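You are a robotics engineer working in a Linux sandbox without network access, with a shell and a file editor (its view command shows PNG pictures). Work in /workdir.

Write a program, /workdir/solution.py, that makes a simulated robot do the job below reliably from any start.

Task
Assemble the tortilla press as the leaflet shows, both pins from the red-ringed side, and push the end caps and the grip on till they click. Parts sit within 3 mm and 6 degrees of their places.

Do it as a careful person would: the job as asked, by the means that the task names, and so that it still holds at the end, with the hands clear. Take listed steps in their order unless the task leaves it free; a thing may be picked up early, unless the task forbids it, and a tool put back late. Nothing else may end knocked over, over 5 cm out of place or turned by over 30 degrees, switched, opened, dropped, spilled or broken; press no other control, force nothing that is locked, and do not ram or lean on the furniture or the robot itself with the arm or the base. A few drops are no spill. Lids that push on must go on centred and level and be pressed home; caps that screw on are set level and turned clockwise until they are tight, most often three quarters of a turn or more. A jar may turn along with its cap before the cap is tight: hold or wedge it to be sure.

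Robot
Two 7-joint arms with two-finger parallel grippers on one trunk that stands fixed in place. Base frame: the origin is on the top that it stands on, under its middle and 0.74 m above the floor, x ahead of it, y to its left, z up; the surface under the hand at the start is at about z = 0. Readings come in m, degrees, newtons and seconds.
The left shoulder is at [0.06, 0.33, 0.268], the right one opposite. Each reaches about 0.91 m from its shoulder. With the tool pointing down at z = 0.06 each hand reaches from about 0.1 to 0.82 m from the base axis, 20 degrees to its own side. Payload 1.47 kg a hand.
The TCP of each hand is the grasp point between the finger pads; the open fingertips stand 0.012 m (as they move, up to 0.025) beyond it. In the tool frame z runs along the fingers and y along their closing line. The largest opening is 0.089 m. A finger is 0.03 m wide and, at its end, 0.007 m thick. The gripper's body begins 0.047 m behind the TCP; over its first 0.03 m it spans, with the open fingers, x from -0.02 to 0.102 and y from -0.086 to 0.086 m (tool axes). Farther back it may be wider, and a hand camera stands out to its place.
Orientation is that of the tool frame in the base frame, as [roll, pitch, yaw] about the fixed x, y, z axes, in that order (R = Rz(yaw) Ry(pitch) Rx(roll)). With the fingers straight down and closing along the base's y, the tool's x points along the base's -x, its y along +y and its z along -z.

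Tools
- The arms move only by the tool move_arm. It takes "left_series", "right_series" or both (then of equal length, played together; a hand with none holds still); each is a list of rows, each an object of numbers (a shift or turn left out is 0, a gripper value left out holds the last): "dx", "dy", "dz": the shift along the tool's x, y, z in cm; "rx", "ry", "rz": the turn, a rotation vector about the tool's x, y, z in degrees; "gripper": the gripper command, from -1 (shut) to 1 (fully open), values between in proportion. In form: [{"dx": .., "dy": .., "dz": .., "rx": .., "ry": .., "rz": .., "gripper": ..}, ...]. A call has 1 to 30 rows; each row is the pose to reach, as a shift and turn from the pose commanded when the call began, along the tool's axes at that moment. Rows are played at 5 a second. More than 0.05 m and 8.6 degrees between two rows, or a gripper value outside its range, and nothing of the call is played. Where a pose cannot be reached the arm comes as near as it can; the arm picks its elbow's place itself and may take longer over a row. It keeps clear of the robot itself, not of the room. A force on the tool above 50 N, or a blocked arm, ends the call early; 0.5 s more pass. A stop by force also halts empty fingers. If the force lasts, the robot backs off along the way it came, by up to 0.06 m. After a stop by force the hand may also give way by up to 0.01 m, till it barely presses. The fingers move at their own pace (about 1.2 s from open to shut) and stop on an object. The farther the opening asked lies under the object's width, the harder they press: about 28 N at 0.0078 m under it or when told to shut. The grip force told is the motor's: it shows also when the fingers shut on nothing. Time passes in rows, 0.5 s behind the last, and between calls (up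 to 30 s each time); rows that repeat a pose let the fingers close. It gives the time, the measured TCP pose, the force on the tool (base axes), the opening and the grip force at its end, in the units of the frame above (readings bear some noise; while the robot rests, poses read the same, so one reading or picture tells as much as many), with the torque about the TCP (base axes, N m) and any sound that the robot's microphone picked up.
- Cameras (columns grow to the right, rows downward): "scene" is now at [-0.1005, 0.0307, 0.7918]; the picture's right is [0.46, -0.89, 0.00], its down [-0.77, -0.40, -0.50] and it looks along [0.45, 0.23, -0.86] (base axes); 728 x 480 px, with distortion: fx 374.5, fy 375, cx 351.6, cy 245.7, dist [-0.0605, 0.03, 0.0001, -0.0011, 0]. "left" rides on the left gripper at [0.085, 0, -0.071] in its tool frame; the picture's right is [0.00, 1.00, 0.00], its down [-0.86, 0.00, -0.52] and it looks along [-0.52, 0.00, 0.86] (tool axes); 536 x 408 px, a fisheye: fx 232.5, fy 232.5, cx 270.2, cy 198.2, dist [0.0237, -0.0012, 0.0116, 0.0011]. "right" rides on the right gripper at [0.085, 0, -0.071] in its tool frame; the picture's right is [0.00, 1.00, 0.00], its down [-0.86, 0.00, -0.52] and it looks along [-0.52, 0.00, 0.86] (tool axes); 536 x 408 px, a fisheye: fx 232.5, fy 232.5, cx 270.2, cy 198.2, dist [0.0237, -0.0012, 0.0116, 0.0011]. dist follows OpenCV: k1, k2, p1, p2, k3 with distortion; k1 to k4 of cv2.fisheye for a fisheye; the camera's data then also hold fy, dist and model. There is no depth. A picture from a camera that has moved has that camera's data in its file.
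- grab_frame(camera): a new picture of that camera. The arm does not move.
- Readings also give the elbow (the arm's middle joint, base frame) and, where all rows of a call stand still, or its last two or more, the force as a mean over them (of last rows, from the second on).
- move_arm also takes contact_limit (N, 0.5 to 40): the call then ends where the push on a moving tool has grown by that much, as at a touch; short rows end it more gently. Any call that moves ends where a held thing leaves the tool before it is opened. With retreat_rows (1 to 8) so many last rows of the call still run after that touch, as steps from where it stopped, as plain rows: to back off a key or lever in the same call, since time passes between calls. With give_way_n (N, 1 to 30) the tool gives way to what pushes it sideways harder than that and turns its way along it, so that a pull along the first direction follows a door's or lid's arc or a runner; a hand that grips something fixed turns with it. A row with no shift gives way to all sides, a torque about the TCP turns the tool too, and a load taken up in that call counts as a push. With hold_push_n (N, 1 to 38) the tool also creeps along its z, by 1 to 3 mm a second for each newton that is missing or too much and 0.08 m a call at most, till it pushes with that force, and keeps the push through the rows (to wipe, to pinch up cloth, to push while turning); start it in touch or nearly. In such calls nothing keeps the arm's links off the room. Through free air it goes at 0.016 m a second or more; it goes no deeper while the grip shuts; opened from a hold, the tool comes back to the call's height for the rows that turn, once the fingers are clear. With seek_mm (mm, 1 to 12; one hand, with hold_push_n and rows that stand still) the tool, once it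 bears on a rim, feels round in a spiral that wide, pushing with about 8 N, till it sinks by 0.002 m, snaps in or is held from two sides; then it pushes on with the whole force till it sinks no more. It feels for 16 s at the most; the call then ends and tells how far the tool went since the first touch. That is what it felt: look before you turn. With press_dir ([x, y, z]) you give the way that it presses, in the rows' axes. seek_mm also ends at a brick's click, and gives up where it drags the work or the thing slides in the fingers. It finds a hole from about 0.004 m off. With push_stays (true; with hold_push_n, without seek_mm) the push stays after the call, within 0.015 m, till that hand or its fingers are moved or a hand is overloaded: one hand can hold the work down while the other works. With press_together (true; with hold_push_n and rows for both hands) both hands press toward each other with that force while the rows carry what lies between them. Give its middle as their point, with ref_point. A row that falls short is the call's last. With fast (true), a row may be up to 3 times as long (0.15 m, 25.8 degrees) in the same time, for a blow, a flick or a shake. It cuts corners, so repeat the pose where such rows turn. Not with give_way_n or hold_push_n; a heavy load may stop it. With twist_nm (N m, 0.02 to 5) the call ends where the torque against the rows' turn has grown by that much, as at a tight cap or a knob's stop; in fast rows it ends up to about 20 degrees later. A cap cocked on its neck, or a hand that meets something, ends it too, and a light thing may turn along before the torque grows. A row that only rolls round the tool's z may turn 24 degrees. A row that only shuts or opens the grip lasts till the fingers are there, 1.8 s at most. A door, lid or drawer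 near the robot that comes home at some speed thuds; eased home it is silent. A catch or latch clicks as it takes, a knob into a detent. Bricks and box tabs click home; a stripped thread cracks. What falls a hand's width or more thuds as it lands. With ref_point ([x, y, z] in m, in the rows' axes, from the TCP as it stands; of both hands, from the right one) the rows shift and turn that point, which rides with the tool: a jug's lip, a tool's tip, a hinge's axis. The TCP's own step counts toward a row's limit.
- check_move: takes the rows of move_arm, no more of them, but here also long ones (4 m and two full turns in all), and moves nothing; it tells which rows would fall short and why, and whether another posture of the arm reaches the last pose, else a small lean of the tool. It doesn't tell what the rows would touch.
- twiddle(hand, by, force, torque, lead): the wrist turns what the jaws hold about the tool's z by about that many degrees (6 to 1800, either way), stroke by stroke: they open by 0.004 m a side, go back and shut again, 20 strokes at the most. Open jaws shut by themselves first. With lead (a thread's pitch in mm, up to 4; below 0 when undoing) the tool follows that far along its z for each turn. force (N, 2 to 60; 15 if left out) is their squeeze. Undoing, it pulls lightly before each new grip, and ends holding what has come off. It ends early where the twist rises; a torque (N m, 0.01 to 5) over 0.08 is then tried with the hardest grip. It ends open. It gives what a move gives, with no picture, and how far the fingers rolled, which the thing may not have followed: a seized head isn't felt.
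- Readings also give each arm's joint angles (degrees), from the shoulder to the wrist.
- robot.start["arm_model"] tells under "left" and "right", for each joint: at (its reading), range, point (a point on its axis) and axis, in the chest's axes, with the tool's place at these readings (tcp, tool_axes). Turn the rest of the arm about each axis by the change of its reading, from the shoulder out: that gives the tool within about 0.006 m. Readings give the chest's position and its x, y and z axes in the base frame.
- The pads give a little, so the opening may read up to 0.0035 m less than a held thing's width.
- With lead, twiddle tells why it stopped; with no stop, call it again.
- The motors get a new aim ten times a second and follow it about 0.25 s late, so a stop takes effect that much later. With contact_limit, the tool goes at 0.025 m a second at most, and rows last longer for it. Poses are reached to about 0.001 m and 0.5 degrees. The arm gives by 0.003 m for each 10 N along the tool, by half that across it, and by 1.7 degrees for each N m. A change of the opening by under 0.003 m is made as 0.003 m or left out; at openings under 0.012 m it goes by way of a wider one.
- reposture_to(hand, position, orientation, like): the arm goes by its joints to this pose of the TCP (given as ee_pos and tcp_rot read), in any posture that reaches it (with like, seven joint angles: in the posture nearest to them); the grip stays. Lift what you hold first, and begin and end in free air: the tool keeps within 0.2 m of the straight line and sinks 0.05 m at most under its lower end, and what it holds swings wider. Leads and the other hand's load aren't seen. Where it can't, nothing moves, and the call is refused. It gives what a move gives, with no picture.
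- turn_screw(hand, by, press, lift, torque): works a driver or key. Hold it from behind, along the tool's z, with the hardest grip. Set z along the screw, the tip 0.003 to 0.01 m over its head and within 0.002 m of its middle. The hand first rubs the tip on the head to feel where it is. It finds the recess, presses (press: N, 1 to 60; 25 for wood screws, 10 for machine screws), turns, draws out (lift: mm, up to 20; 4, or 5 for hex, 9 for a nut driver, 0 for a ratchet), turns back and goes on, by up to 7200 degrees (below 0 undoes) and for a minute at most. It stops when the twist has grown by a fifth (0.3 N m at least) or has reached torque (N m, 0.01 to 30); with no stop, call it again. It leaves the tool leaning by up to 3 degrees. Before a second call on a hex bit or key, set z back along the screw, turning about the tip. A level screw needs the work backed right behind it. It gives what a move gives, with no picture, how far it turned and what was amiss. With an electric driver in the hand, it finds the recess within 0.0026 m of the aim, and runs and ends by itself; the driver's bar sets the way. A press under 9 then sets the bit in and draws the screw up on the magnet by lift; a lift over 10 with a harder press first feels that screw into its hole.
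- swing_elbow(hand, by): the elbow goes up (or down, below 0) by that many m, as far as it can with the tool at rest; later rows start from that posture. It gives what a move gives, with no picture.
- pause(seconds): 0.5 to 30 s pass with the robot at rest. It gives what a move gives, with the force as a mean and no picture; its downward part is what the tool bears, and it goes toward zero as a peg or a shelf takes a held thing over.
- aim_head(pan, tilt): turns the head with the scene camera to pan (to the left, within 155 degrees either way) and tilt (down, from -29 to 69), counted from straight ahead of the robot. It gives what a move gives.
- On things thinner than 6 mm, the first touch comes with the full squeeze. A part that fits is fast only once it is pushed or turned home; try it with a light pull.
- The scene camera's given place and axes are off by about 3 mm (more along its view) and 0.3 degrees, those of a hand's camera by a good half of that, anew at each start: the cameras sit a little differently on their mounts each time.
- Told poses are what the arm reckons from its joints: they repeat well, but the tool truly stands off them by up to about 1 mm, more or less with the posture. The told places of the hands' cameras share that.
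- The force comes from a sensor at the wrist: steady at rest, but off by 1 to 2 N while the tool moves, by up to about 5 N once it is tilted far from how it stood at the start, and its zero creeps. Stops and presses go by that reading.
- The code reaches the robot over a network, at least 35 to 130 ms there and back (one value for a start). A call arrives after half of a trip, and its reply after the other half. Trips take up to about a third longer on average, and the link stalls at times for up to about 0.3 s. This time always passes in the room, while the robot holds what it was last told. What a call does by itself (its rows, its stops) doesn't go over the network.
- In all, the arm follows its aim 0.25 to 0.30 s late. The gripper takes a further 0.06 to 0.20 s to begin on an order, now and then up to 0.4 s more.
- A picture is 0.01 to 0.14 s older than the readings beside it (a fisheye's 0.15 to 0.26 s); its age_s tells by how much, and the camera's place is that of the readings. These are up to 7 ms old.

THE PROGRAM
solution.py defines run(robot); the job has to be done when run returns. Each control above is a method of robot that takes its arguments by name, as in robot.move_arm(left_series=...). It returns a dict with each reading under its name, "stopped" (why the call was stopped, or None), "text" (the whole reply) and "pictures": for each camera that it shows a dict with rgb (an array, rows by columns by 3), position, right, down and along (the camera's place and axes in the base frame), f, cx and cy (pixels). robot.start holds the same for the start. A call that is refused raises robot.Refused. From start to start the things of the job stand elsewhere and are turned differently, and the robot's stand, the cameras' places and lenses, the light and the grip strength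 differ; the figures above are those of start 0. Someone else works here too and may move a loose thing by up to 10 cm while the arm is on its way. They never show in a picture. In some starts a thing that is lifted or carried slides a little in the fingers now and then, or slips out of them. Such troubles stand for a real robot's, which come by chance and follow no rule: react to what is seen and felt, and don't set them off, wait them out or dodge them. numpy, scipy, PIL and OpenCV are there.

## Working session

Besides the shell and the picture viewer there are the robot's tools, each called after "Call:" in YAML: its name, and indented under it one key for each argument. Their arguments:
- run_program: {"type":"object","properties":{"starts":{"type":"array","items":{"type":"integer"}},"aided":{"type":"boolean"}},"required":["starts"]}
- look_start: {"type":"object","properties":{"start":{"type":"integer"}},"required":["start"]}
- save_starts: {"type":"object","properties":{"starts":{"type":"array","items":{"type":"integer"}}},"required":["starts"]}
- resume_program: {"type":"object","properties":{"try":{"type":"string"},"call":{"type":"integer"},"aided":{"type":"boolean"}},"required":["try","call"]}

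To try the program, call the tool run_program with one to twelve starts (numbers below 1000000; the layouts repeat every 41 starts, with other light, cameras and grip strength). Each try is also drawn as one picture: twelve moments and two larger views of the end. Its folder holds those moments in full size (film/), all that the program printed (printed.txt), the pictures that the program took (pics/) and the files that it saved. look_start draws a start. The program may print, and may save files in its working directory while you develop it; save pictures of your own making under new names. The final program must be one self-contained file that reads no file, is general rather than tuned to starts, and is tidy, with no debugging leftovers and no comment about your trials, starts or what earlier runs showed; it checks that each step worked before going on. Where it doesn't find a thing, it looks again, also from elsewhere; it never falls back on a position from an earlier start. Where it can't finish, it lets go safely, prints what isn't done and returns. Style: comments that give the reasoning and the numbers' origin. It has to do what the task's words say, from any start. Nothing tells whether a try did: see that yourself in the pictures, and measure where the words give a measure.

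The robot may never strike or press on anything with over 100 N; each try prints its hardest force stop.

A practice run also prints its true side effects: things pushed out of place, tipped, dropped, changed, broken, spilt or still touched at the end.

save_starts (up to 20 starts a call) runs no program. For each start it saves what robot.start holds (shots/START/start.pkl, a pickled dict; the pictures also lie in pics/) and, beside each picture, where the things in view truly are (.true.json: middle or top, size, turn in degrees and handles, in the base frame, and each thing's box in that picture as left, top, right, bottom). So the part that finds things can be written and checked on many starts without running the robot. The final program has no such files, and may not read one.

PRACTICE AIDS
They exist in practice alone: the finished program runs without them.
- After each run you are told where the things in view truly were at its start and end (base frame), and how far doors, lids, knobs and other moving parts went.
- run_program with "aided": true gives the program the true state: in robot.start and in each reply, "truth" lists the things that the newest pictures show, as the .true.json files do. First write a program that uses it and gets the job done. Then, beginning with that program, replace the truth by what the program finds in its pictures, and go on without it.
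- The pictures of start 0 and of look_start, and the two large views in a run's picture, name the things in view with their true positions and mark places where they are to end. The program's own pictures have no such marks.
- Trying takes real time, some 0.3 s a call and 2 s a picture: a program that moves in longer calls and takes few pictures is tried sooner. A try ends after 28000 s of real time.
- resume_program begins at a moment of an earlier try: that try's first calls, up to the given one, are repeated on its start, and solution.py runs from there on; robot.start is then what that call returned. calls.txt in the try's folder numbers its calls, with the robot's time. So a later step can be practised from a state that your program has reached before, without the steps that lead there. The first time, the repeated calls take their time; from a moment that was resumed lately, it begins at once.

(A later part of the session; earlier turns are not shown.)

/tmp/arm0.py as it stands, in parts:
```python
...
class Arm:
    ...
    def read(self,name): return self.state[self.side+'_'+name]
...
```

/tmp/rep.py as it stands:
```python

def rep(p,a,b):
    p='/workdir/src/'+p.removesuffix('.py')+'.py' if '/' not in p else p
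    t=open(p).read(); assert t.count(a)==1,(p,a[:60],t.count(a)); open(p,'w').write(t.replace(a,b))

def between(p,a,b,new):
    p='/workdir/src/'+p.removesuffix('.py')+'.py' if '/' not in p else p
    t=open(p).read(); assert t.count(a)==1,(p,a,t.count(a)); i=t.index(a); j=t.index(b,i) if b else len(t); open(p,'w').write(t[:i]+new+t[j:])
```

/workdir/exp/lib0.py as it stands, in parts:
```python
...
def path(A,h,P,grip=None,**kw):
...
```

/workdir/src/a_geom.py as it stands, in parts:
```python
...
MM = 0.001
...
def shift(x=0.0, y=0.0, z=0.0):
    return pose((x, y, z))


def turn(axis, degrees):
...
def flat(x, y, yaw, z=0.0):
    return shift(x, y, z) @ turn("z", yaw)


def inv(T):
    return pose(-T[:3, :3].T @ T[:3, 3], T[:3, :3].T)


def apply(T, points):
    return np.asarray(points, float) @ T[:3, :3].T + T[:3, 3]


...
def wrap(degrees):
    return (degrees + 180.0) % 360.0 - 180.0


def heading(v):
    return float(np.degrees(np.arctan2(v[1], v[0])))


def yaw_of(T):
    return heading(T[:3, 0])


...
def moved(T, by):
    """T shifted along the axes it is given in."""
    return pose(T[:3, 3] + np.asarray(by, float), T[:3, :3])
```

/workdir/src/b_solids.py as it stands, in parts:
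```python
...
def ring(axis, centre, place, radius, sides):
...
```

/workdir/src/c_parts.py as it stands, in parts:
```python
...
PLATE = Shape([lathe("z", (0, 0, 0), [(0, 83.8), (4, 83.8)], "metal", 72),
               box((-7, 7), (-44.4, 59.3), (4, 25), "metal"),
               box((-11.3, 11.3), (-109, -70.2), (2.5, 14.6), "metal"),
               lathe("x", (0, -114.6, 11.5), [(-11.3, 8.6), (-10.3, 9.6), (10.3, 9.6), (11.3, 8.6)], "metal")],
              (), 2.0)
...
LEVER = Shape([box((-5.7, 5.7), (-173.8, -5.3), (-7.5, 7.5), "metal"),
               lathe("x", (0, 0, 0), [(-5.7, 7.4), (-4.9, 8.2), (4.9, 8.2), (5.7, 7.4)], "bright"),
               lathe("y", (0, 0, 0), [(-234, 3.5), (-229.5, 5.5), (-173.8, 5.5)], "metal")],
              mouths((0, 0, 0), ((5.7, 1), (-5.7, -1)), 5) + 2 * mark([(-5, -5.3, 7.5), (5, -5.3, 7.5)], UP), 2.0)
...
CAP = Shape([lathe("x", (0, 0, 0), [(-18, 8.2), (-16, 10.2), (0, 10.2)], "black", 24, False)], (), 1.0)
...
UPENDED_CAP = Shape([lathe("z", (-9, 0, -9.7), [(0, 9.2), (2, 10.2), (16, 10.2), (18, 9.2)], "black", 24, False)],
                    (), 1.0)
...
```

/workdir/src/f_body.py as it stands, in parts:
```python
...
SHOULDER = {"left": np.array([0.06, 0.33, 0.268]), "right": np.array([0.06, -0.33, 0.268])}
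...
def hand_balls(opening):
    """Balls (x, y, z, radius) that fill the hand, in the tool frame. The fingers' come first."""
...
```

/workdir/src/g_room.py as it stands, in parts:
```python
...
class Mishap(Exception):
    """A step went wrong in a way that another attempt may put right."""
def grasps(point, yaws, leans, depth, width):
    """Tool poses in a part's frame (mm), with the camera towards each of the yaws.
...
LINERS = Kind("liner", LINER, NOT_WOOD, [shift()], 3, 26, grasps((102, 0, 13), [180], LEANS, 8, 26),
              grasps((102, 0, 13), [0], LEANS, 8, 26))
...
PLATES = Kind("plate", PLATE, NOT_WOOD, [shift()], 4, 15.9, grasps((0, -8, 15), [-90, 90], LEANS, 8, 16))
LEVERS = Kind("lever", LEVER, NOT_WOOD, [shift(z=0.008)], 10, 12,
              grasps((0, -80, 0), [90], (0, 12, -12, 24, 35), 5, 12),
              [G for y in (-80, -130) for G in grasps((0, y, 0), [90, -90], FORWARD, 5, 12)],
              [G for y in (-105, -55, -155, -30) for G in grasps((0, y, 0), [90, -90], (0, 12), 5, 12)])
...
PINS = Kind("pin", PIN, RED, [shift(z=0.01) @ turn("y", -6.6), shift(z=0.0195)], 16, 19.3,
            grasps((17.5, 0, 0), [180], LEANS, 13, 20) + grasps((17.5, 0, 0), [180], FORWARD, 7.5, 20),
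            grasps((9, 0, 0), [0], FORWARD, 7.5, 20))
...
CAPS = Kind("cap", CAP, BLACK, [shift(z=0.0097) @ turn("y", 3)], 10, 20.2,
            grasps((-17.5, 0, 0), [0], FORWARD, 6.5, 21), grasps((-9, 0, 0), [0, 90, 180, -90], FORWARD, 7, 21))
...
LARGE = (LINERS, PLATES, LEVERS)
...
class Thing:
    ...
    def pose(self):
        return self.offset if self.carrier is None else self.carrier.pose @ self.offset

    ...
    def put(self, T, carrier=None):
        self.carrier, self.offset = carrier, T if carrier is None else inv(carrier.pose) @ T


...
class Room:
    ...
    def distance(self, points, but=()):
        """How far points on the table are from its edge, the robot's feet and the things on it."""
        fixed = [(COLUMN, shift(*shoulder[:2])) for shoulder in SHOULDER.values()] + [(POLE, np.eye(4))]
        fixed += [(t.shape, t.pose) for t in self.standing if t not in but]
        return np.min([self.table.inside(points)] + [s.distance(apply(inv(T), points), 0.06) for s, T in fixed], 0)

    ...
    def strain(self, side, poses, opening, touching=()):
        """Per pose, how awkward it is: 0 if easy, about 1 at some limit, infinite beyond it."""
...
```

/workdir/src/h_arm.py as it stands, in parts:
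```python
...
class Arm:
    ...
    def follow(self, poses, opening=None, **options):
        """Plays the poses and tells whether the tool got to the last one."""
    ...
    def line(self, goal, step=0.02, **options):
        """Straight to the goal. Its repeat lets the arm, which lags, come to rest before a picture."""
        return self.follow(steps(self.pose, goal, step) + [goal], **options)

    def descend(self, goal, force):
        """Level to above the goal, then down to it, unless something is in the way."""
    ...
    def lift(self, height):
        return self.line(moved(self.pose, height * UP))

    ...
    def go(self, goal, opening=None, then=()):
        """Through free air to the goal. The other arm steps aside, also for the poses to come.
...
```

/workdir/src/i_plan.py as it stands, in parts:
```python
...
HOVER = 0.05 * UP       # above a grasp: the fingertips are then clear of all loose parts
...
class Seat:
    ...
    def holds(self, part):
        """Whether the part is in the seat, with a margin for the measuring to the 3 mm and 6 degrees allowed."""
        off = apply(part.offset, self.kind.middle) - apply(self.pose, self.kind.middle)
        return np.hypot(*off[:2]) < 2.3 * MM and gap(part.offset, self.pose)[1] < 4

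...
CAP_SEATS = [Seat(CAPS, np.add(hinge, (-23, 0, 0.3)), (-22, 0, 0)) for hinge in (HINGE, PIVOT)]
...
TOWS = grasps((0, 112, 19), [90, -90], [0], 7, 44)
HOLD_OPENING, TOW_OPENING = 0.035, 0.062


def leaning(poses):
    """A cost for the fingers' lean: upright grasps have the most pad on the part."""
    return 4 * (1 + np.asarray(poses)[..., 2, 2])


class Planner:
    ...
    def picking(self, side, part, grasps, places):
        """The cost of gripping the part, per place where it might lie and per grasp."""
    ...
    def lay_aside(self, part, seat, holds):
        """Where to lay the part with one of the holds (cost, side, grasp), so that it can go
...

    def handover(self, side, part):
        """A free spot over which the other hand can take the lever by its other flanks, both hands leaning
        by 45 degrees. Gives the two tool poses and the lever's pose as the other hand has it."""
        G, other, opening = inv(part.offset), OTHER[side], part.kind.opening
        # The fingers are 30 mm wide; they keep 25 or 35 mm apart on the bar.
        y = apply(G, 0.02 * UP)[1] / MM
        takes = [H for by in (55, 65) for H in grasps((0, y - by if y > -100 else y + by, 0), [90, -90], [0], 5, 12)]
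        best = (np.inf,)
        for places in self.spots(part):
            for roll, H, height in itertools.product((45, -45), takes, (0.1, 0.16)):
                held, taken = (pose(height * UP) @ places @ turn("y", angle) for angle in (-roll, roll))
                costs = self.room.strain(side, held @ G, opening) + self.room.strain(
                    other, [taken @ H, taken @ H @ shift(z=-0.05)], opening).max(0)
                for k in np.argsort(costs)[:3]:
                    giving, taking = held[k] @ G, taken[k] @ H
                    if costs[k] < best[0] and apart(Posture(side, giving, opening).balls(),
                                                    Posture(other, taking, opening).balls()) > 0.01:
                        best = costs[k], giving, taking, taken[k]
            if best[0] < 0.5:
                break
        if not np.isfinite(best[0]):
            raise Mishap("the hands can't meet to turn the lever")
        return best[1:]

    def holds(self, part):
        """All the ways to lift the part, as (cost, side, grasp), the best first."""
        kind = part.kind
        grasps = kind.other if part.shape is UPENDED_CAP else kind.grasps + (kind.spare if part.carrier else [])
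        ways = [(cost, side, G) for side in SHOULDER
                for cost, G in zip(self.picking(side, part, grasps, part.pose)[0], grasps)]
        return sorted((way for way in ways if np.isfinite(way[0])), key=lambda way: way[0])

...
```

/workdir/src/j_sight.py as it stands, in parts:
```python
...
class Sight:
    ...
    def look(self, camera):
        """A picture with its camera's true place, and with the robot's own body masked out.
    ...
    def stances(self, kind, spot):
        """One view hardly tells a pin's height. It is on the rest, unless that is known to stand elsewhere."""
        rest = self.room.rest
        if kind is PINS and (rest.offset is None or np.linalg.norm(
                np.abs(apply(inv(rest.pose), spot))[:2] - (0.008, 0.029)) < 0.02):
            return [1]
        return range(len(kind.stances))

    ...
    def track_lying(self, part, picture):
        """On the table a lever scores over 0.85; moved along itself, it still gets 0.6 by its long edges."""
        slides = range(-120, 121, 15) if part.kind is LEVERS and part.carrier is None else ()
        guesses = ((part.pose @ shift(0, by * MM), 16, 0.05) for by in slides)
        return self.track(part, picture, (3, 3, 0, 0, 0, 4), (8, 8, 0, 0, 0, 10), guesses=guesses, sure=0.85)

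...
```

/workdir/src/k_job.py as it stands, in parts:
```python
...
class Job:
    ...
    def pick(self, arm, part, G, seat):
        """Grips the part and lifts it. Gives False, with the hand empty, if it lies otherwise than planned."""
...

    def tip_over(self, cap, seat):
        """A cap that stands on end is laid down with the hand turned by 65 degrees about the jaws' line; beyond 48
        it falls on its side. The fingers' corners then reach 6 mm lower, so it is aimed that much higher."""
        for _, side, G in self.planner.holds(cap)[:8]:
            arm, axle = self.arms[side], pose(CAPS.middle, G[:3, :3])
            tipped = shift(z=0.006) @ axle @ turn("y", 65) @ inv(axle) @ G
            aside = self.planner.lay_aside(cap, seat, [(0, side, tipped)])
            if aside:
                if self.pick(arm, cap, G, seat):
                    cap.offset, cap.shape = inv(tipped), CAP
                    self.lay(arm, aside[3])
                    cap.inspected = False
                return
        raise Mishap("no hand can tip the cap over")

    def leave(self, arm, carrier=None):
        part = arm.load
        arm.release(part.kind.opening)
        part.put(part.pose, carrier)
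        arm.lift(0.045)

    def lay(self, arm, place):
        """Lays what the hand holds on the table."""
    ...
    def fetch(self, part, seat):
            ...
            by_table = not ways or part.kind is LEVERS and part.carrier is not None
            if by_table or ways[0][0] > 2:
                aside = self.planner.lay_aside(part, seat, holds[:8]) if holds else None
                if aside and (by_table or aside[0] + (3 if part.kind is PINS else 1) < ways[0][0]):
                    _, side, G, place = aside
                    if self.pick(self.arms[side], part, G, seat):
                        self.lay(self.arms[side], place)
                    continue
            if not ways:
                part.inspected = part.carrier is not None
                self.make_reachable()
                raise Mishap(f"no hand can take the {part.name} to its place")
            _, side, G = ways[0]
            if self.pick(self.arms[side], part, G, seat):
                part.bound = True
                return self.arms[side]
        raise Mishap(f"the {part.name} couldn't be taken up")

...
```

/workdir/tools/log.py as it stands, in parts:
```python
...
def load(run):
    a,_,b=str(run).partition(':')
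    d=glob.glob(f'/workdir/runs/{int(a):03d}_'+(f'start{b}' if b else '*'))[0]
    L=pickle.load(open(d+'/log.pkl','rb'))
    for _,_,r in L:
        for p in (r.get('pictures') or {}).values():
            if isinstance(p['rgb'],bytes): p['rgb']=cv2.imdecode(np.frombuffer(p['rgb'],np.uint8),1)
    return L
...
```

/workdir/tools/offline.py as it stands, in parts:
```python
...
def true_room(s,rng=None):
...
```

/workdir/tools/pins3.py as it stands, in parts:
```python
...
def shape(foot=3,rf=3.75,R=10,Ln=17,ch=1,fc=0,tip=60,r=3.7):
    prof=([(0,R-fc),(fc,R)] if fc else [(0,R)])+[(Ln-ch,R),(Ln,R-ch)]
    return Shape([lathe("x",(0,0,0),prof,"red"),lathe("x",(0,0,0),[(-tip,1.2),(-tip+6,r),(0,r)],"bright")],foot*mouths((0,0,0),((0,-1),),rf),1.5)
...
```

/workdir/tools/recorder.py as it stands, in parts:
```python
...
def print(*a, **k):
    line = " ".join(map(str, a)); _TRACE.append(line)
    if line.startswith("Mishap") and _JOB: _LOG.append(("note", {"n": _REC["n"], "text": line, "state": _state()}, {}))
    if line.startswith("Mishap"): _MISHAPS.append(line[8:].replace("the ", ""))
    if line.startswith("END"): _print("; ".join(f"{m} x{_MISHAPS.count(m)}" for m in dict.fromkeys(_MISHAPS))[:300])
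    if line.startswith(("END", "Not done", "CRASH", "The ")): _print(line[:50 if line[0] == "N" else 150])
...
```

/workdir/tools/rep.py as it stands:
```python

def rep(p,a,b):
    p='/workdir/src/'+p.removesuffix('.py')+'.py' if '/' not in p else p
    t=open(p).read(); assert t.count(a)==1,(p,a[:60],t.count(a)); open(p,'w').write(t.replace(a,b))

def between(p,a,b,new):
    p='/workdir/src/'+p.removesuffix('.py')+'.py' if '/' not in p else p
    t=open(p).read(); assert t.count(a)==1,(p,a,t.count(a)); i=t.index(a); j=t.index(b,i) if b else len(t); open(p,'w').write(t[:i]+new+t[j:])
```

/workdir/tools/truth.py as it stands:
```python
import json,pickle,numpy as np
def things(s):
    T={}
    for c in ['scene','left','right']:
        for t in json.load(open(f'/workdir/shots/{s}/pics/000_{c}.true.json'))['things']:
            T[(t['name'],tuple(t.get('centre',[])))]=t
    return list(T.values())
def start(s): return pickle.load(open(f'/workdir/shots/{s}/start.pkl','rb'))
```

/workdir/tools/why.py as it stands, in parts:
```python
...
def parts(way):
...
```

```bash
cd /workdir && cut -c1-220 tools/offline.py | head -30; echo ------; cut -c1-200 tools/dev.py | head -24; echo -----; cut -c1-200 tools/replay.py | head -30; sed -n '/def liner_shape/,/^LINER/p;/^LINER/,+2p' src/c_parts.py | head -12; grep -n "def fingertip" -A4 src/f_body.py
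```

```text
"""Room from the truth of a saved start."""
import sys,time; sys.path.insert(0,'/workdir/tools')
from dev import *
import truth
ns=loadsrc(); globals().update({k:v for k,v in ns.items() if k!='__name__'})
np.set_printoptions(precision=3,suppress=True,linewidth=200)
def tool(S,side): return pose(S[side+'_ee_pos'],Rotation.from_euler('xyz',S[side+'_tcp_rot'],degrees=True).as_matrix())
def pics(S):
    out=[]
    for c,d in S['pictures'].items():
        p=Picture(d)
        for side in('left','right'):
            T=tool(S,side); m,r=Posture(side,T,S[side+'_opening'],S[side+'_elbow']).balls()
            if side==c:
                p.cover([apply(T,x) for x in hand_outline(S[side+'_opening'])]); p.cover_balls(m[0,-6:],r[-6:])
            else: p.cover_balls(m[0],r)
            p.cover([apply(shift(*SHOULDER[side][:2]),s.corners) for s in COLUMN.solids])
        p.cover([s.corners for s in POLE.solids])
        out.append(p)
    return out
import os
def true_room(s,rng=None):
    S=truth.start(s); room=Room(); tt=truth.things(s)
    f=f'/tmp/table{s}.pkl'
    if not os.path.exists(f):
        t=Table(pics(S)); pickle.dump((t.frame,t.half),open(f,'wb'))
    room.table=Table.__new__(Table); room.table.frame,room.table.half=pickle.load(open(f,'rb'))
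    get=lambda n:[t for t in tt if t['name']==n]
    P=lambda t,z=0,dy=0:flat(*t['centre'][:2],t['yaw']+dy,z)
    flip=lambda:180*int(rng.integers(2)) if rng is not None else 0
------
import sys,glob,pickle,json
import os
def loadsrc(names=None):
    ns={'__name__':'sol'}
    for f in sorted(glob.glob('/workdir/src/*.py')):
        if names is None or os.path.basename(f)[0] in names:
            exec(compile(open(f).read(),f,'exec'),ns)
    return ns
def loadpic(png):
    import cv2
    c=json.load(open(png[:-4]+'.json')); c['rgb']=cv2.imread(png)[:,:,::-1].copy(); return c
def overlay(ns,pic,items,size=480,pad=12,gamma=0.8,box=None):
    import numpy as np,cv2
    E=[ns['Edges'](pic,s,T,3) for s,T in items]
    allp=np.vstack([e.pixels for e in E])
    if box is None:
        if len(allp)==0: return cv2.resize(pic.rgb,(size,size))
        lo,hi=allp.min(0)-pad,allp.max(0)+pad
    else: lo,hi=np.array(box[:2],float),np.array(box[2:],float)
    c=(lo+hi)/2; h=(hi-lo).max()/2; s=size/(2*h)
    M=np.array([[s,0,size/2-s*c[0]],[0,s,size/2-s*c[1]]])
    im=cv2.warpAffine(pic.rgb,M,(size,size),flags=cv2.INTER_CUBIC)
    im=(255*(im/255.)**gamma).astype(np.uint8)
    for e,(sh,T) in zip(E,items):
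-----
"""Replays a run's calls to its own solution.py (or the current src). Stops at the k-th Mishap made; gives the frames."""
import sys,glob; sys.path.insert(0,'/workdir/tools')
from log import *
class Stop(BaseException): pass
class Fake:
    class Refused(Exception): pass
    def __init__(s,C,upto): s.C,s.k,s.start,s.upto=C,0,C[0][2],upto
    def __getattr__(s,name):
        def call(**kw):
            s.k+=1
            if s.k>=len(s.C) or s.k>s.upto: raise Stop('end')
            if s.C[s.k][0]!=name: raise Stop(f'diverged at {s.k}: {name} vs {s.C[s.k][0]}')
            if 'refused' in s.C[s.k][2]: raise s.Refused(s.C[s.k][2]['refused'])
            return s.C[s.k][2]
        return call
def replay(run,mishap=None,upto=10**9,current=False,nth=1):
    a,b=run.split(':'); ns={'__name__':'sol'}
    src=''.join(open(f).read() for f in sorted(glob.glob('/workdir/src/*.py'))) if current else open(f'/workdir/runs/{int(a):03d}_start{b}/solution.py').read().split('# ---- development only')[0]
    exec(compile(src,'sol','exec'),ns); ns['print']=lambda *a,**k:None
    count=[0]
    def init(self,text):
        Exception.__init__(self,text)
        if mishap and mishap in text and not {'view','retire'}&{f.function for f in __import__('inspect').stack(0)}:
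            count[0]+=1
            if count[0]==nth: raise Stop(text)
    ns['Mishap'].__init__=init
    robot=Fake(calls(load(run)),upto); job=ns['Job'](robot); frames={}
    try: job.assemble()
    except Stop as e:
        print('stopped at call',robot.k,e); tb=e.__traceback__
LINER = Shape([lathe("z", (0, 0, 0), [(0, 79.6), (3, 79.6)], "white", 72),
               box((70, 93), (-13, 13), (0, 3), "white"),
               box((92.3, 112.1), (-12.8, 12.8), (0, 20.5), "white")], (), 2.0)
28:def fingertip(opening):
29-    """How far the fingertips stand beyond the TCP: they swing on links of 55 mm."""
30-    return np.sqrt(0.055 ** 2 - (opening / 2 - 0.009) ** 2) - 0.030
31-
32-
```

```bash
cd /workdir && export OMP_NUM_THREADS=1 OPENBLAS_NUM_THREADS=1 && sed -n 31,50p tools/offline.py | cut -c1-220; cat > tools/stuck.py <<'E'
"""How often a part that is moved by 5 to 10 cm has no hold."""
import sys; sys.path.insert(0,'/workdir/tools')
from offline import *
rng=np.random.default_rng(0); tot={}; cases=[]
for s in range(41):
    room=true_room(s); room=room[0] if isinstance(room,tuple) else room; pl=Planner(room)
    for k,part in enumerate(room.parts):
        if part.kind is PINS or part.offset is None: continue
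        T0=part.pose; n=0
        for _ in range(200):
            a,d=rng.uniform(0,2*np.pi),rng.uniform(.05,.1)
            T=shift(d*np.cos(a),d*np.sin(a))@T0; part.put(T)
            pts=apply(T,part.shape.hull)
            if room.distance(np.vstack([pts,(pts+pts.mean(0))/2]),[part]).min()<.008: continue
            ok=bool(pl.holds(part)); t=tot.setdefault(part.name,[0,0]); t[0]+=1; t[1]+=not ok
            if not ok: cases.append((s,k,T))
            n+=1
            if n==12: break
        part.put(T0)
print(tot); pickle.dump(cases,open('/tmp/stuck.pkl','wb'))
E
timeout 550 python3 tools/stuck.py
```

```text
    room.leaflet.put(P(get('leaflet')[0])); room.table.face(room.leaflet.pose)
    room.base.put(P(get('tortilla press base')[0]))
    li,pl,le,gr,p1,p2,c1,c2=room.parts
    li.put(P(get('press liner')[0])@shift(-.0165,0,0)); pl.put(P(get('pressing plate')[0])@shift(0,.02,0))
    le.put(P(get('press lever')[0],.008,flip())@shift(0,.113,0)); gr.put(P(get('lever grip')[0],.011,90+flip())@shift(.0375,0,0))
    r=get('pin rest')[0]; room.rest.put(P(r)@shift(.028,0,0))
    for p,t in zip((p1,p2),get('press pin')): p.put(flat(*t['centre'][:2],r['yaw'],.0195)@shift(.0215,0,0))
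    for p,t in zip((c1,c2),get('end cap')): p.put(P(t,.01,flip())@shift(.009,0,0))
    return roomTraceback (most recent call last):
  File "/workdir/tools/stuck.py", line 6, in <module>
    room=true_room(s); room=room[0] if isinstance(room,tuple) else room; pl=Planner(room)
  File "/workdir/tools/offline.py", line 36, in true_room
    r=get('pin rest')[0]; room.rest.put(P(r)@shift(.028,0,0))
      ~~~~~~~~~~~~~~~^^^
IndexError: list index out of range
```

```bash
cd /workdir && python3 - <<'E'
import glob,re,collections
c=collections.Counter(); n=0
for f in sorted(glob.glob('runs/0[234]*/trace.txt')):
    L=open(f).read().splitlines(); n+=1; seen=set()
    for i,l in enumerate(L):
        m=re.match(r'#\d+ t=\S+ find (\w+)',l)
        if m and m[1] not in seen and not any('slipped' in x and m[1] in x for x in L[:i]) and any('False' in x and 'track '+m[1] in x for x in L[i-2:i]):
            seen.add(m[1]); c[m[1]]+=1
print(n,c)
E
```

```text
222 Counter({'base': 14, 'plate': 12, 'lever': 8, 'liner': 6, 'pin': 3})
```

```bash
cd /workdir && export OMP_NUM_THREADS=1 OPENBLAS_NUM_THREADS=1 && python3 - <<'E'
t=open('tools/offline.py').read()
t=t.replace("    r=get('pin rest')[0]; room.rest.put","""    if not get('pin rest'):
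        a,b=(np.array(t['centre']) for t in get('press pin')); y=heading(a-b)+90
        y+=180*(abs(wrap(y-yaw_of(room.base.pose)))>90); tt=tt+[dict(name='pin rest',centre=(a+b)/2+flat(0,0,y)[:3,0]*-.0065,yaw=y)]
    r=get('pin rest')[0]; room.rest.put""")
open('tools/offline.py','w').write(t)
t=open('tools/stuck.py').read()
t=t.replace("    room=true_room(s); room=room[0] if isinstance(room,tuple) else room; pl=Planner(room)","    try: room=true_room(s)\n    except (IndexError,ValueError): print('skip',s); continue\n    pl=Planner(room)")
open('tools/stuck.py','w').write(t)
E
timeout 560 python3 tools/stuck.py | tr '\n' ' '; python3 - <<'E'
import pickle
print([(s,k,*(T[:2,3]*1000).round().astype(int).tolist()) for s,k,T in pickle.load(open('/tmp/stuck.pkl','rb'))][:60])
E
```

```text
{'liner': [492, 26], 'plate': [492, 8], 'lever': [492, 13], 'grip': [492, 25], 'cap': [984, 32]} [(0, 0, 280, -11), (0, 0, 296, -3), (1, 3, 89, 145), (1, 3, 16, 160), (1, 3, 13, 168), (2, 6, 140, -373), (3, 2, 312, 71), (3, 2, 313, 73), (3, 3, 496, 129), (4, 0, 348, 121), (4, 7, 301, -206), (5, 0, 437, -368), (5, 1, 391, -139), (6, 0, 217, -417), (6, 0, 336, -384), (6, 0, 317, -375), (6, 0, 313, -366), (7, 6, 187, 1), (8, 6, 240, -408), (10, 3, 487, 638), (11, 1, 295, 356), (11, 1, 291, 362), (11, 3, 164, 606), (11, 7, 87, -16), (12, 6, 45, -423), (13, 0, 327, 124), (13, 0, 329, 132), (13, 0, 340, 122), (13, 7, 9, -79), (13, 7, 30, -73), (14, 0, 418, -395), (14, 0, 378, -394), (15, 6, 312, -333), (16, 0, 455, -71), (16, 0, 461, -73), (16, 1, 370, 148), (16, 6, 137, -281), (16, 6, 138, -283), (17, 3, 92, 125), (18, 6, 44, -60), (19, 6, 119, -51), (19, 7, 49, -55), (19, 7, 65, -13), (19, 7, 68, -10), (20, 0, 184, -428), (20, 2, 411, 175), (20, 7, 231, -611), (21, 0, 504, -183), (21, 3, -25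, 186), (22, 1, 458, -48), (22, 2, 403, 242), (22, 3, 390, 237), (22, 7, 307, -369), (23, 3, 360, 631), (23, 3, 515, 637), (23, 3, 509, 635), (23, 6, 82, -2), (23, 6, 71, 7), (24, 2, 482, 559), (24, 2, 483, 563)]
```

```bash
cd /workdir && export OMP_NUM_THREADS=1 OPENBLAS_NUM_THREADS=1 && sed -n '/^PLATE/,/^PIN /p' src/c_parts.py | head -12 | cut -c1-140; grep -n "self.hull" src/b_solids.py; python3 - <<'E'
exec(open('/workdir/tools/rep.py').read())
rep('i_plan','''HOLD_OPENING, TOW_OPENING = 0.035, 0.062
''','''HOLD_OPENING, TOW_OPENING, SHUT = 0.035, 0.062, 0.004
# Tool poses in a large part's frame, with the shut fingertips on the liner's disc, the plate's rib or the lever's bar.
TOUCHES = {kind: np.array([G for point in points for G in grasps(point, range(0, 360, 45), [0], 0, 4)])
           for kind, points in ((LINERS, [(0, 0, 3), (45, 0, 3), (-45, 0, 3), (0, 45, 3), (0, -45, 3)]),
                                (PLATES, [(0, y, 26) for y in (-8, -40, 25)]),
                                (LEVERS, [(0, y, 7) for y in (-100, -60, -140)]))}
''')
rep('i_plan','''    def handover(self, side, part):''','''    def tipping(self, cap, seat):
        """How to lay down a cap that stands on end, with the hand turned by 65 degrees about the jaws' line:
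        beyond 48 it falls on its side. Gives the side, the grasp, the grasp so turned, and the place."""
        balls, ways = hand_balls(CAPS.opening), []
        for cost, side, G in self.holds(cap):
            axle = pose(CAPS.middle, G[:3, :3])
            tipped = axle @ turn("y", 65) @ inv(axle) @ G
            # The slanting cap reaches 3.5 mm lower than a lying one, and the fingers' corners may be lower still.
            lowest = (apply(CAPS.stances[0] @ tipped, balls[:, :3])[:, 2] - balls[:, 3]).min()
            tipped = shift(z=max(3.5 * MM, 3 * MM - lowest)) @ tipped
            ways.append((cost + leaning(tipped), (cost, side, tipped), G))
        for _, hold, G in sorted(ways, key=lambda way: way[0]):
            aside = self.lay_aside(cap, seat, [hold])
            if aside:
                return aside[1], G, *aside[2:]
        raise Mishap("no hand can tip the cap over")

    def dragging(self, part):
        """How to draw a large part that no hand gets round to where one does, with nothing in its way.
        Gives the side, the touch and the shift, or None."""
        best, chosen, touches = np.inf, None, TOUCHES[part.kind]
        for length, direction in itertools.product((0.04, 0.08, 0.12), ring("z", (0, 0, 0), 0, 1, 12)):
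            places = np.array([moved(part.pose, by * direction) for by in np.linspace(0, length, 7)])
            free = self.room.distance(np.array([apply(T, part.shape.hull) for T in places]), [part]).min(1)
            if free.min() < min(free[0] - MM, 0.01):
                continue
            # It may lag behind the fingers, so there has to be a hold well before the way's end too.
            cost = 10 * length + min(self.picking(side, part, part.kind.grasps, places[4:]).min(1).max()
                                     for side in SHOULDER)
            poses = places[::3, None] @ touches
            for side in SHOULDER if cost < best else ():
                costs = cost + self.room.strain(side, [poses, pose(HOVER) @ poses], SHUT, [part]).max((0, 1))
                if costs.min() < best:
                    best, chosen = costs.min(), (side, touches[costs.argmin()], length * direction)
        return chosen

    def handover(self, side, part):''')
between('k_job','''    def tip_over(self, cap, seat):''','''    def leave(self, arm''','''    def tip_over(self, cap, seat):
        side, G, tipped, place = self.planner.tipping(cap, seat)
        if self.pick(self.arms[side], cap, G, seat):
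            cap.offset, cap.shape = inv(tipped), CAP
            self.lay(self.arms[side], place)
            cap.inspected = False

    def drag(self, part, side, G, by):
        """The fingertips hold better on a part than the part does on the table; with 12 N even the plate follows."""
        arm, start = self.arms[side], part.pose @ G
        arm.go(pose(HOVER) @ start, SHUT, [start, moved(start, by)])
        seen = self.sight.track_lying(part, self.sight.look(side))
        part.inspected = False
        if seen is False or not arm.descend(part.pose @ G, 4):
            raise Mishap(f"the fingertips didn't get onto the {part.name}")
        arm.follow([arm.pose] * 5, hold_push_n=12)
        arm.line(moved(arm.pose, by), 0.005, hold_push_n=12)
        part.put(moved(part.pose, by))
        arm.lift(0.045)

''')
rep('k_job','''            if not ways:
                part.inspected''','''            if not holds and part.kind in LARGE and part.carrier is None:
                way = self.planner.dragging(part)
                if way:
                    self.drag(part, *way)
                    continue
            if not ways:
                part.inspected''')
E
awk 'length>120{print FILENAME": "FNR}' src/*.py; grep -n "def ring" -A7 src/*.py
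cat > /tmp/t.py <<'E'
import sys; sys.path.insert(0,'/workdir/tools')
from offline import *
print('tops',PLATE.high,LEVER.high,len(LEVER.hull),[[z for z in range(40) if PLATE.distance(np.array([[0,y,z]])*MM,.01)[0]<=0][-1] for y in (-60,-40,-8,25,40)],[[z for z in range(20) if LEVER.distance(np.array([[0,y,z]])*MM,.01)[0]<=0][-1] for y in (-60,-100,-140)])
res={}; t=time.time(); n=0
for s,k,T in pickle.load(open('/tmp/stuck.pkl','rb')):
    if k>2: continue
    room=true_room(s); part=room.parts[k]; part.put(T); w=Planner(room).dragging(part); n+=1
    res.setdefault(part.name,[]).append(f'{s}:none' if w is None else round(100*np.linalg.norm(w[2])))
print(res,(time.time()-t)/n,'s each')
rng=np.random.default_rng(1); out=[]
for s in range(0,41,2):
    room=true_room(s); pl=Planner(room); cap=room.parts[6]; cap.shape=UPENDED_CAP; t=time.time()
    try: w=pl.tipping(cap,CAP_SEATS[0]); out.append('%d:%.0f/%.0fs'%(s,np.degrees(np.arccos(-w[1][2,2])),time.time()-t))
    except Mishap: out.append(f'{s}:NONE')
print(*out)
E
timeout 560 python3 /tmp/t.py
```

```text
PLATE = Shape([lathe("z", (0, 0, 0), [(0, 83.8), (4, 83.8)], "metal", 72),
               box((-7, 7), (-44.4, 59.3), (4, 25), "metal"),
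               box((-11.3, 11.3), (-109, -70.2), (2.5, 14.6), "metal"),
               lathe("x", (0, -114.6, 11.5), [(-11.3, 8.6), (-10.3, 9.6), (10.3, 9.6), (11.3, 8.6)], "metal")],
              (), 2.0)
# The bar's end at the eye is the one crisp edge across the lever, so it counts three times.
LEVER = Shape([box((-5.7, 5.7), (-173.8, -5.3), (-7.5, 7.5), "metal"),
               lathe("x", (0, 0, 0), [(-5.7, 7.4), (-4.9, 8.2), (4.9, 8.2), (5.7, 7.4)], "bright"),
               lathe("y", (0, 0, 0), [(-234, 3.5), (-229.5, 5.5), (-173.8, 5.5)], "metal")],
              mouths((0, 0, 0), ((5.7, 1), (-5.7, -1)), 5) + 2 * mark([(-5, -5.3, 7.5), (5, -5.3, 7.5)], UP), 2.0)
# Seen from above, only the place of the shaft's foot on the head tells a pin's slope, so it too counts three times.
PIN = Shape([lathe("x", (0, 0, 0), [(0, 10), (15.5, 10), (17, 8.5)], "red"),
84:        self.hull = rising[np.unique(np.round(rising / (12 * MM)), axis=0, return_index=True)[1]]
src/b_solids.py:38:def ring(axis, centre, place, radius, sides):
src/b_solids.py-39-    angle = (np.arange(sides) + 0.5) * 2 * np.pi / sides
src/b_solids.py-40-    k = "xyz".index(axis)
src/b_solids.py-41-    points = np.tile(np.asarray(centre, float), (sides, 1))
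src/b_solids.py-42-    points[:, k] += place
src/b_solids.py-43-    points[:, (k + 1) % 3] += radius * np.cos(angle)
src/b_solids.py-44-    points[:, (k + 2) % 3] += radius * np.sin(angle)
src/b_solids.py-45-    return points
tops [0.084 0.084 0.025] [0.006 0.008 0.008] 39 [4, 25, 25, 25, 25] [7, 7, 7]
{'liner': [4, 4, 4, 4, '6:none', 4, 4, 4, 4, 4, 4, 4, 4, 4, 4, '20:none', 4, 4, 4, 4, 4, 4, 4, 4, 4, 4], 'lever': [4, 4, 4, 4, 4, 4, '25:none', '25:none', '30:none', 4, '30:none', 4, 4], 'plate': [4, 4, 4, 4, 4, 4, '33:none', 4]} 0.5109272865538902 s each
0:35/1s 2:35/0s 4:35/1s 6:NONE 8:35/0s 10:24/1s 12:35/1s 14:NONE 16:24/1s 18:NONE 20:NONE 22:24/1s 24:35/1s 26:24/1s 28:35/1s 30:35/1s 32:24/1s 34:35/0s 36:35/1s 38:24/2s 40:24/1s
```

```bash
cd /workdir; ls; ls src tools exp; wc -l src/*; cat tools/build.py; cat tools/rep.py
```

```text
exp
layouts.txt
pics
runs
shots
solution.py
src
start0
tools
exp:
arm0.py
e1.py
e2.py
e3.py
e4.py
e5.py
e6.py
e7.py
final_v1.py
final_v2.py
final_v3.py
lib0.py

src:
a_geom.py
b_solids.py
c_parts.py
d_camera.py
e_search.py
f_body.py
g_room.py
h_arm.py
i_plan.py
j_sight.py
k_job.py

tools:
build.py
cam.py
caps.py
capstat.py
dev.py
elb.py
elbow.py
endcheck.py
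errs.py
grips.py
held.py
held2.py
joints.py
layouts.py
leaf.py
levers.py
levers2.py
log.py
meas.py
mont.py
moves.py
near.py
offline.py
pins.py
pins2.py
pins3.py
pins4.py
pins5.py
pins6.py
plates.py
plates2.py
plotlay.py
rebase.py
recorder.py
refit.py
rep.py
replay.py
routes.py
score.py
sheet.py
show.py
slips.py
stuck.py
t3.py
tab.py
tab2.py
tab3.py
tab4.py
tab5.py
test_drop.py
test_lever.py
test_roll.py
test_upend.py
trail.py
truth.py
upend.py
wall.py
why.py
zoomsheet.py
   118 src/a_geom.py
   117 src/b_solids.py
    63 src/c_parts.py
   198 src/d_camera.py
   104 src/e_search.py
   117 src/f_body.py
   214 src/g_room.py
   282 src/h_arm.py
   289 src/i_plan.py
   381 src/j_sight.py
   476 src/k_job.py
  2359 total
import glob,sys,os
s=''.join(open(f).read() for f in sorted(glob.glob('/workdir/src/*.py')))
if 'final' not in sys.argv:
    for a in sys.argv[1:]: s+=open(f'/workdir/tools/test_{a}.py').read()
    s+=open('/workdir/tools/recorder.py').read()
open('/workdir/solution.py','w').write(s); compile(s,'solution.py','exec'); print(len(s.splitlines()),'lines')

def rep(p,a,b):
    p='/workdir/src/'+p.removesuffix('.py')+'.py' if '/' not in p else p
    t=open(p).read(); assert t.count(a)==1,(p,a[:60],t.count(a)); open(p,'w').write(t.replace(a,b))

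def between(p,a,b,new):
    p='/workdir/src/'+p.removesuffix('.py')+'.py' if '/' not in p else p
    t=open(p).read(); assert t.count(a)==1,(p,a,t.count(a)); i=t.index(a); j=t.index(b,i) if b else len(t); open(p,'w').write(t[:i]+new+t[j:])
```

```bash
cd /workdir; cat /tmp/t.py; cat tools/stuck.py; cat tools/offline.py; cat tools/test_upend.py
```

```text
import sys; sys.path.insert(0,'/workdir/tools')
from offline import *
print('tops',PLATE.high,LEVER.high,len(LEVER.hull),[[z for z in range(40) if PLATE.distance(np.array([[0,y,z]])*MM,.01)[0]<=0][-1] for y in (-60,-40,-8,25,40)],[[z for z in range(20) if LEVER.distance(np.array([[0,y,z]])*MM,.01)[0]<=0][-1] for y in (-60,-100,-140)])
res={}; t=time.time(); n=0
for s,k,T in pickle.load(open('/tmp/stuck.pkl','rb')):
    if k>2: continue
    room=true_room(s); part=room.parts[k]; part.put(T); w=Planner(room).dragging(part); n+=1
    res.setdefault(part.name,[]).append(f'{s}:none' if w is None else round(100*np.linalg.norm(w[2])))
print(res,(time.time()-t)/n,'s each')
rng=np.random.default_rng(1); out=[]
for s in range(0,41,2):
    room=true_room(s); pl=Planner(room); cap=room.parts[6]; cap.shape=UPENDED_CAP; t=time.time()
    try: w=pl.tipping(cap,CAP_SEATS[0]); out.append('%d:%.0f/%.0fs'%(s,np.degrees(np.arccos(-w[1][2,2])),time.time()-t))
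    except Mishap: out.append(f'{s}:NONE')
print(*out)
"""How often a part that is moved by 5 to 10 cm has no hold."""
import sys; sys.path.insert(0,'/workdir/tools')
from offline import *
rng=np.random.default_rng(0); tot={}; cases=[]
for s in range(41):
    try: room=true_room(s)
    except (IndexError,ValueError): print('skip',s); continue
    pl=Planner(room)
    for k,part in enumerate(room.parts):
        if part.kind is PINS or part.offset is None: continue
        T0=part.pose; n=0
        for _ in range(200):
            a,d=rng.uniform(0,2*np.pi),rng.uniform(.05,.1)
            T=shift(d*np.cos(a),d*np.sin(a))@T0; part.put(T)
            pts=apply(T,part.shape.hull)
            if room.distance(np.vstack([pts,(pts+pts.mean(0))/2]),[part]).min()<.008: continue
            ok=bool(pl.holds(part)); t=tot.setdefault(part.name,[0,0]); t[0]+=1; t[1]+=not ok
            if not ok: cases.append((s,k,T))
            n+=1
            if n==12: break
        part.put(T0)
print(tot); pickle.dump(cases,open('/tmp/stuck.pkl','wb'))
"""Room from the truth of a saved start."""
import sys,time; sys.path.insert(0,'/workdir/tools')
from dev import *
import truth
ns=loadsrc(); globals().update({k:v for k,v in ns.items() if k!='__name__'})
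np.set_printoptions(precision=3,suppress=True,linewidth=200)
def tool(S,side): return pose(S[side+'_ee_pos'],Rotation.from_euler('xyz',S[side+'_tcp_rot'],degrees=True).as_matrix())
def pics(S):
    out=[]
    for c,d in S['pictures'].items():
        p=Picture(d)
        for side in('left','right'):
            T=tool(S,side); m,r=Posture(side,T,S[side+'_opening'],S[side+'_elbow']).balls()
            if side==c:
                p.cover([apply(T,x) for x in hand_outline(S[side+'_opening'])]); p.cover_balls(m[0,-6:],r[-6:])
            else: p.cover_balls(m[0],r)
            p.cover([apply(shift(*SHOULDER[side][:2]),s.corners) for s in COLUMN.solids])
        p.cover([s.corners for s in POLE.solids])
        out.append(p)
    return out
import os
def true_room(s,rng=None):
    S=truth.start(s); room=Room(); tt=truth.things(s)
    f=f'/tmp/table{s}.pkl'
    if not os.path.exists(f):
        t=Table(pics(S)); pickle.dump((t.frame,t.half),open(f,'wb'))
    room.table=Table.__new__(Table); room.table.frame,room.table.half=pickle.load(open(f,'rb'))
    get=lambda n:[t for t in tt if t['name']==n]
    P=lambda t,z=0,dy=0:flat(*t['centre'][:2],t['yaw']+dy,z)
    flip=lambda:180*int(rng.integers(2)) if rng is not None else 0
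    room.leaflet.put(P(get('leaflet')[0])); room.table.face(room.leaflet.pose)
    room.base.put(P(get('tortilla press base')[0]))
    li,pl,le,gr,p1,p2,c1,c2=room.parts
    li.put(P(get('press liner')[0])@shift(-.0165,0,0)); pl.put(P(get('pressing plate')[0])@shift(0,.02,0))
    le.put(P(get('press lever')[0],.008,flip())@shift(0,.113,0)); gr.put(P(get('lever grip')[0],.011,90+flip())@shift(.0375,0,0))
    if not get('pin rest'):
        a,b=(np.array(t['centre']) for t in get('press pin')); y=heading(a-b)+90
        y+=180*(abs(wrap(y-yaw_of(room.base.pose)))>90); tt=tt+[dict(name='pin rest',centre=(a+b)/2+flat(0,0,y)[:3,0]*-.0065,yaw=y)]
    r=get('pin rest')[0]; room.rest.put(P(r)@shift(.028,0,0))
    for p,t in zip((p1,p2),get('press pin')): p.put(flat(*t['centre'][:2],r['yaw'],.0195)@shift(.0215,0,0))
    for p,t in zip((c1,c2),get('end cap')): p.put(P(t,.01,flip())@shift(.009,0,0))
    return room


def _TEST():
    """Stands the two caps on their ends before the job, the one mouth up, the other mouth down."""
    survey = Sight.survey
    def test_survey(sight):
        survey(sight)
        job = _JOB[0]
        for cap, half in zip(job.room.parts[6:], (0, 2)):
            def stand():
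                if isinstance(cap.carrier, Arm): job.recover(True)
                sight.inspect(cap)
                wanted = CAPS.other[4 * half:4 * half + 4]
                holds = Planner.holds
                Planner.holds = lambda self, part: [h for h in holds(self, part) if any(h[2] is G for G in wanted)]
                try:
                    job.tip_over(cap, CAP_SEATS[0])
                finally:
                    Planner.holds = holds
                print("TEST STOOD", half)
            try:
                stand()
            except Mishap as e:
                print("TEST not stood", e); job.recover(True)
    Sight.survey = test_survey
    _trace(Job, "tip_over")
    _trace(Sight, "inspect", lambda self, r, part: print("   upended", part.shape is UPENDED_CAP) if part.kind is CAPS else None)
```

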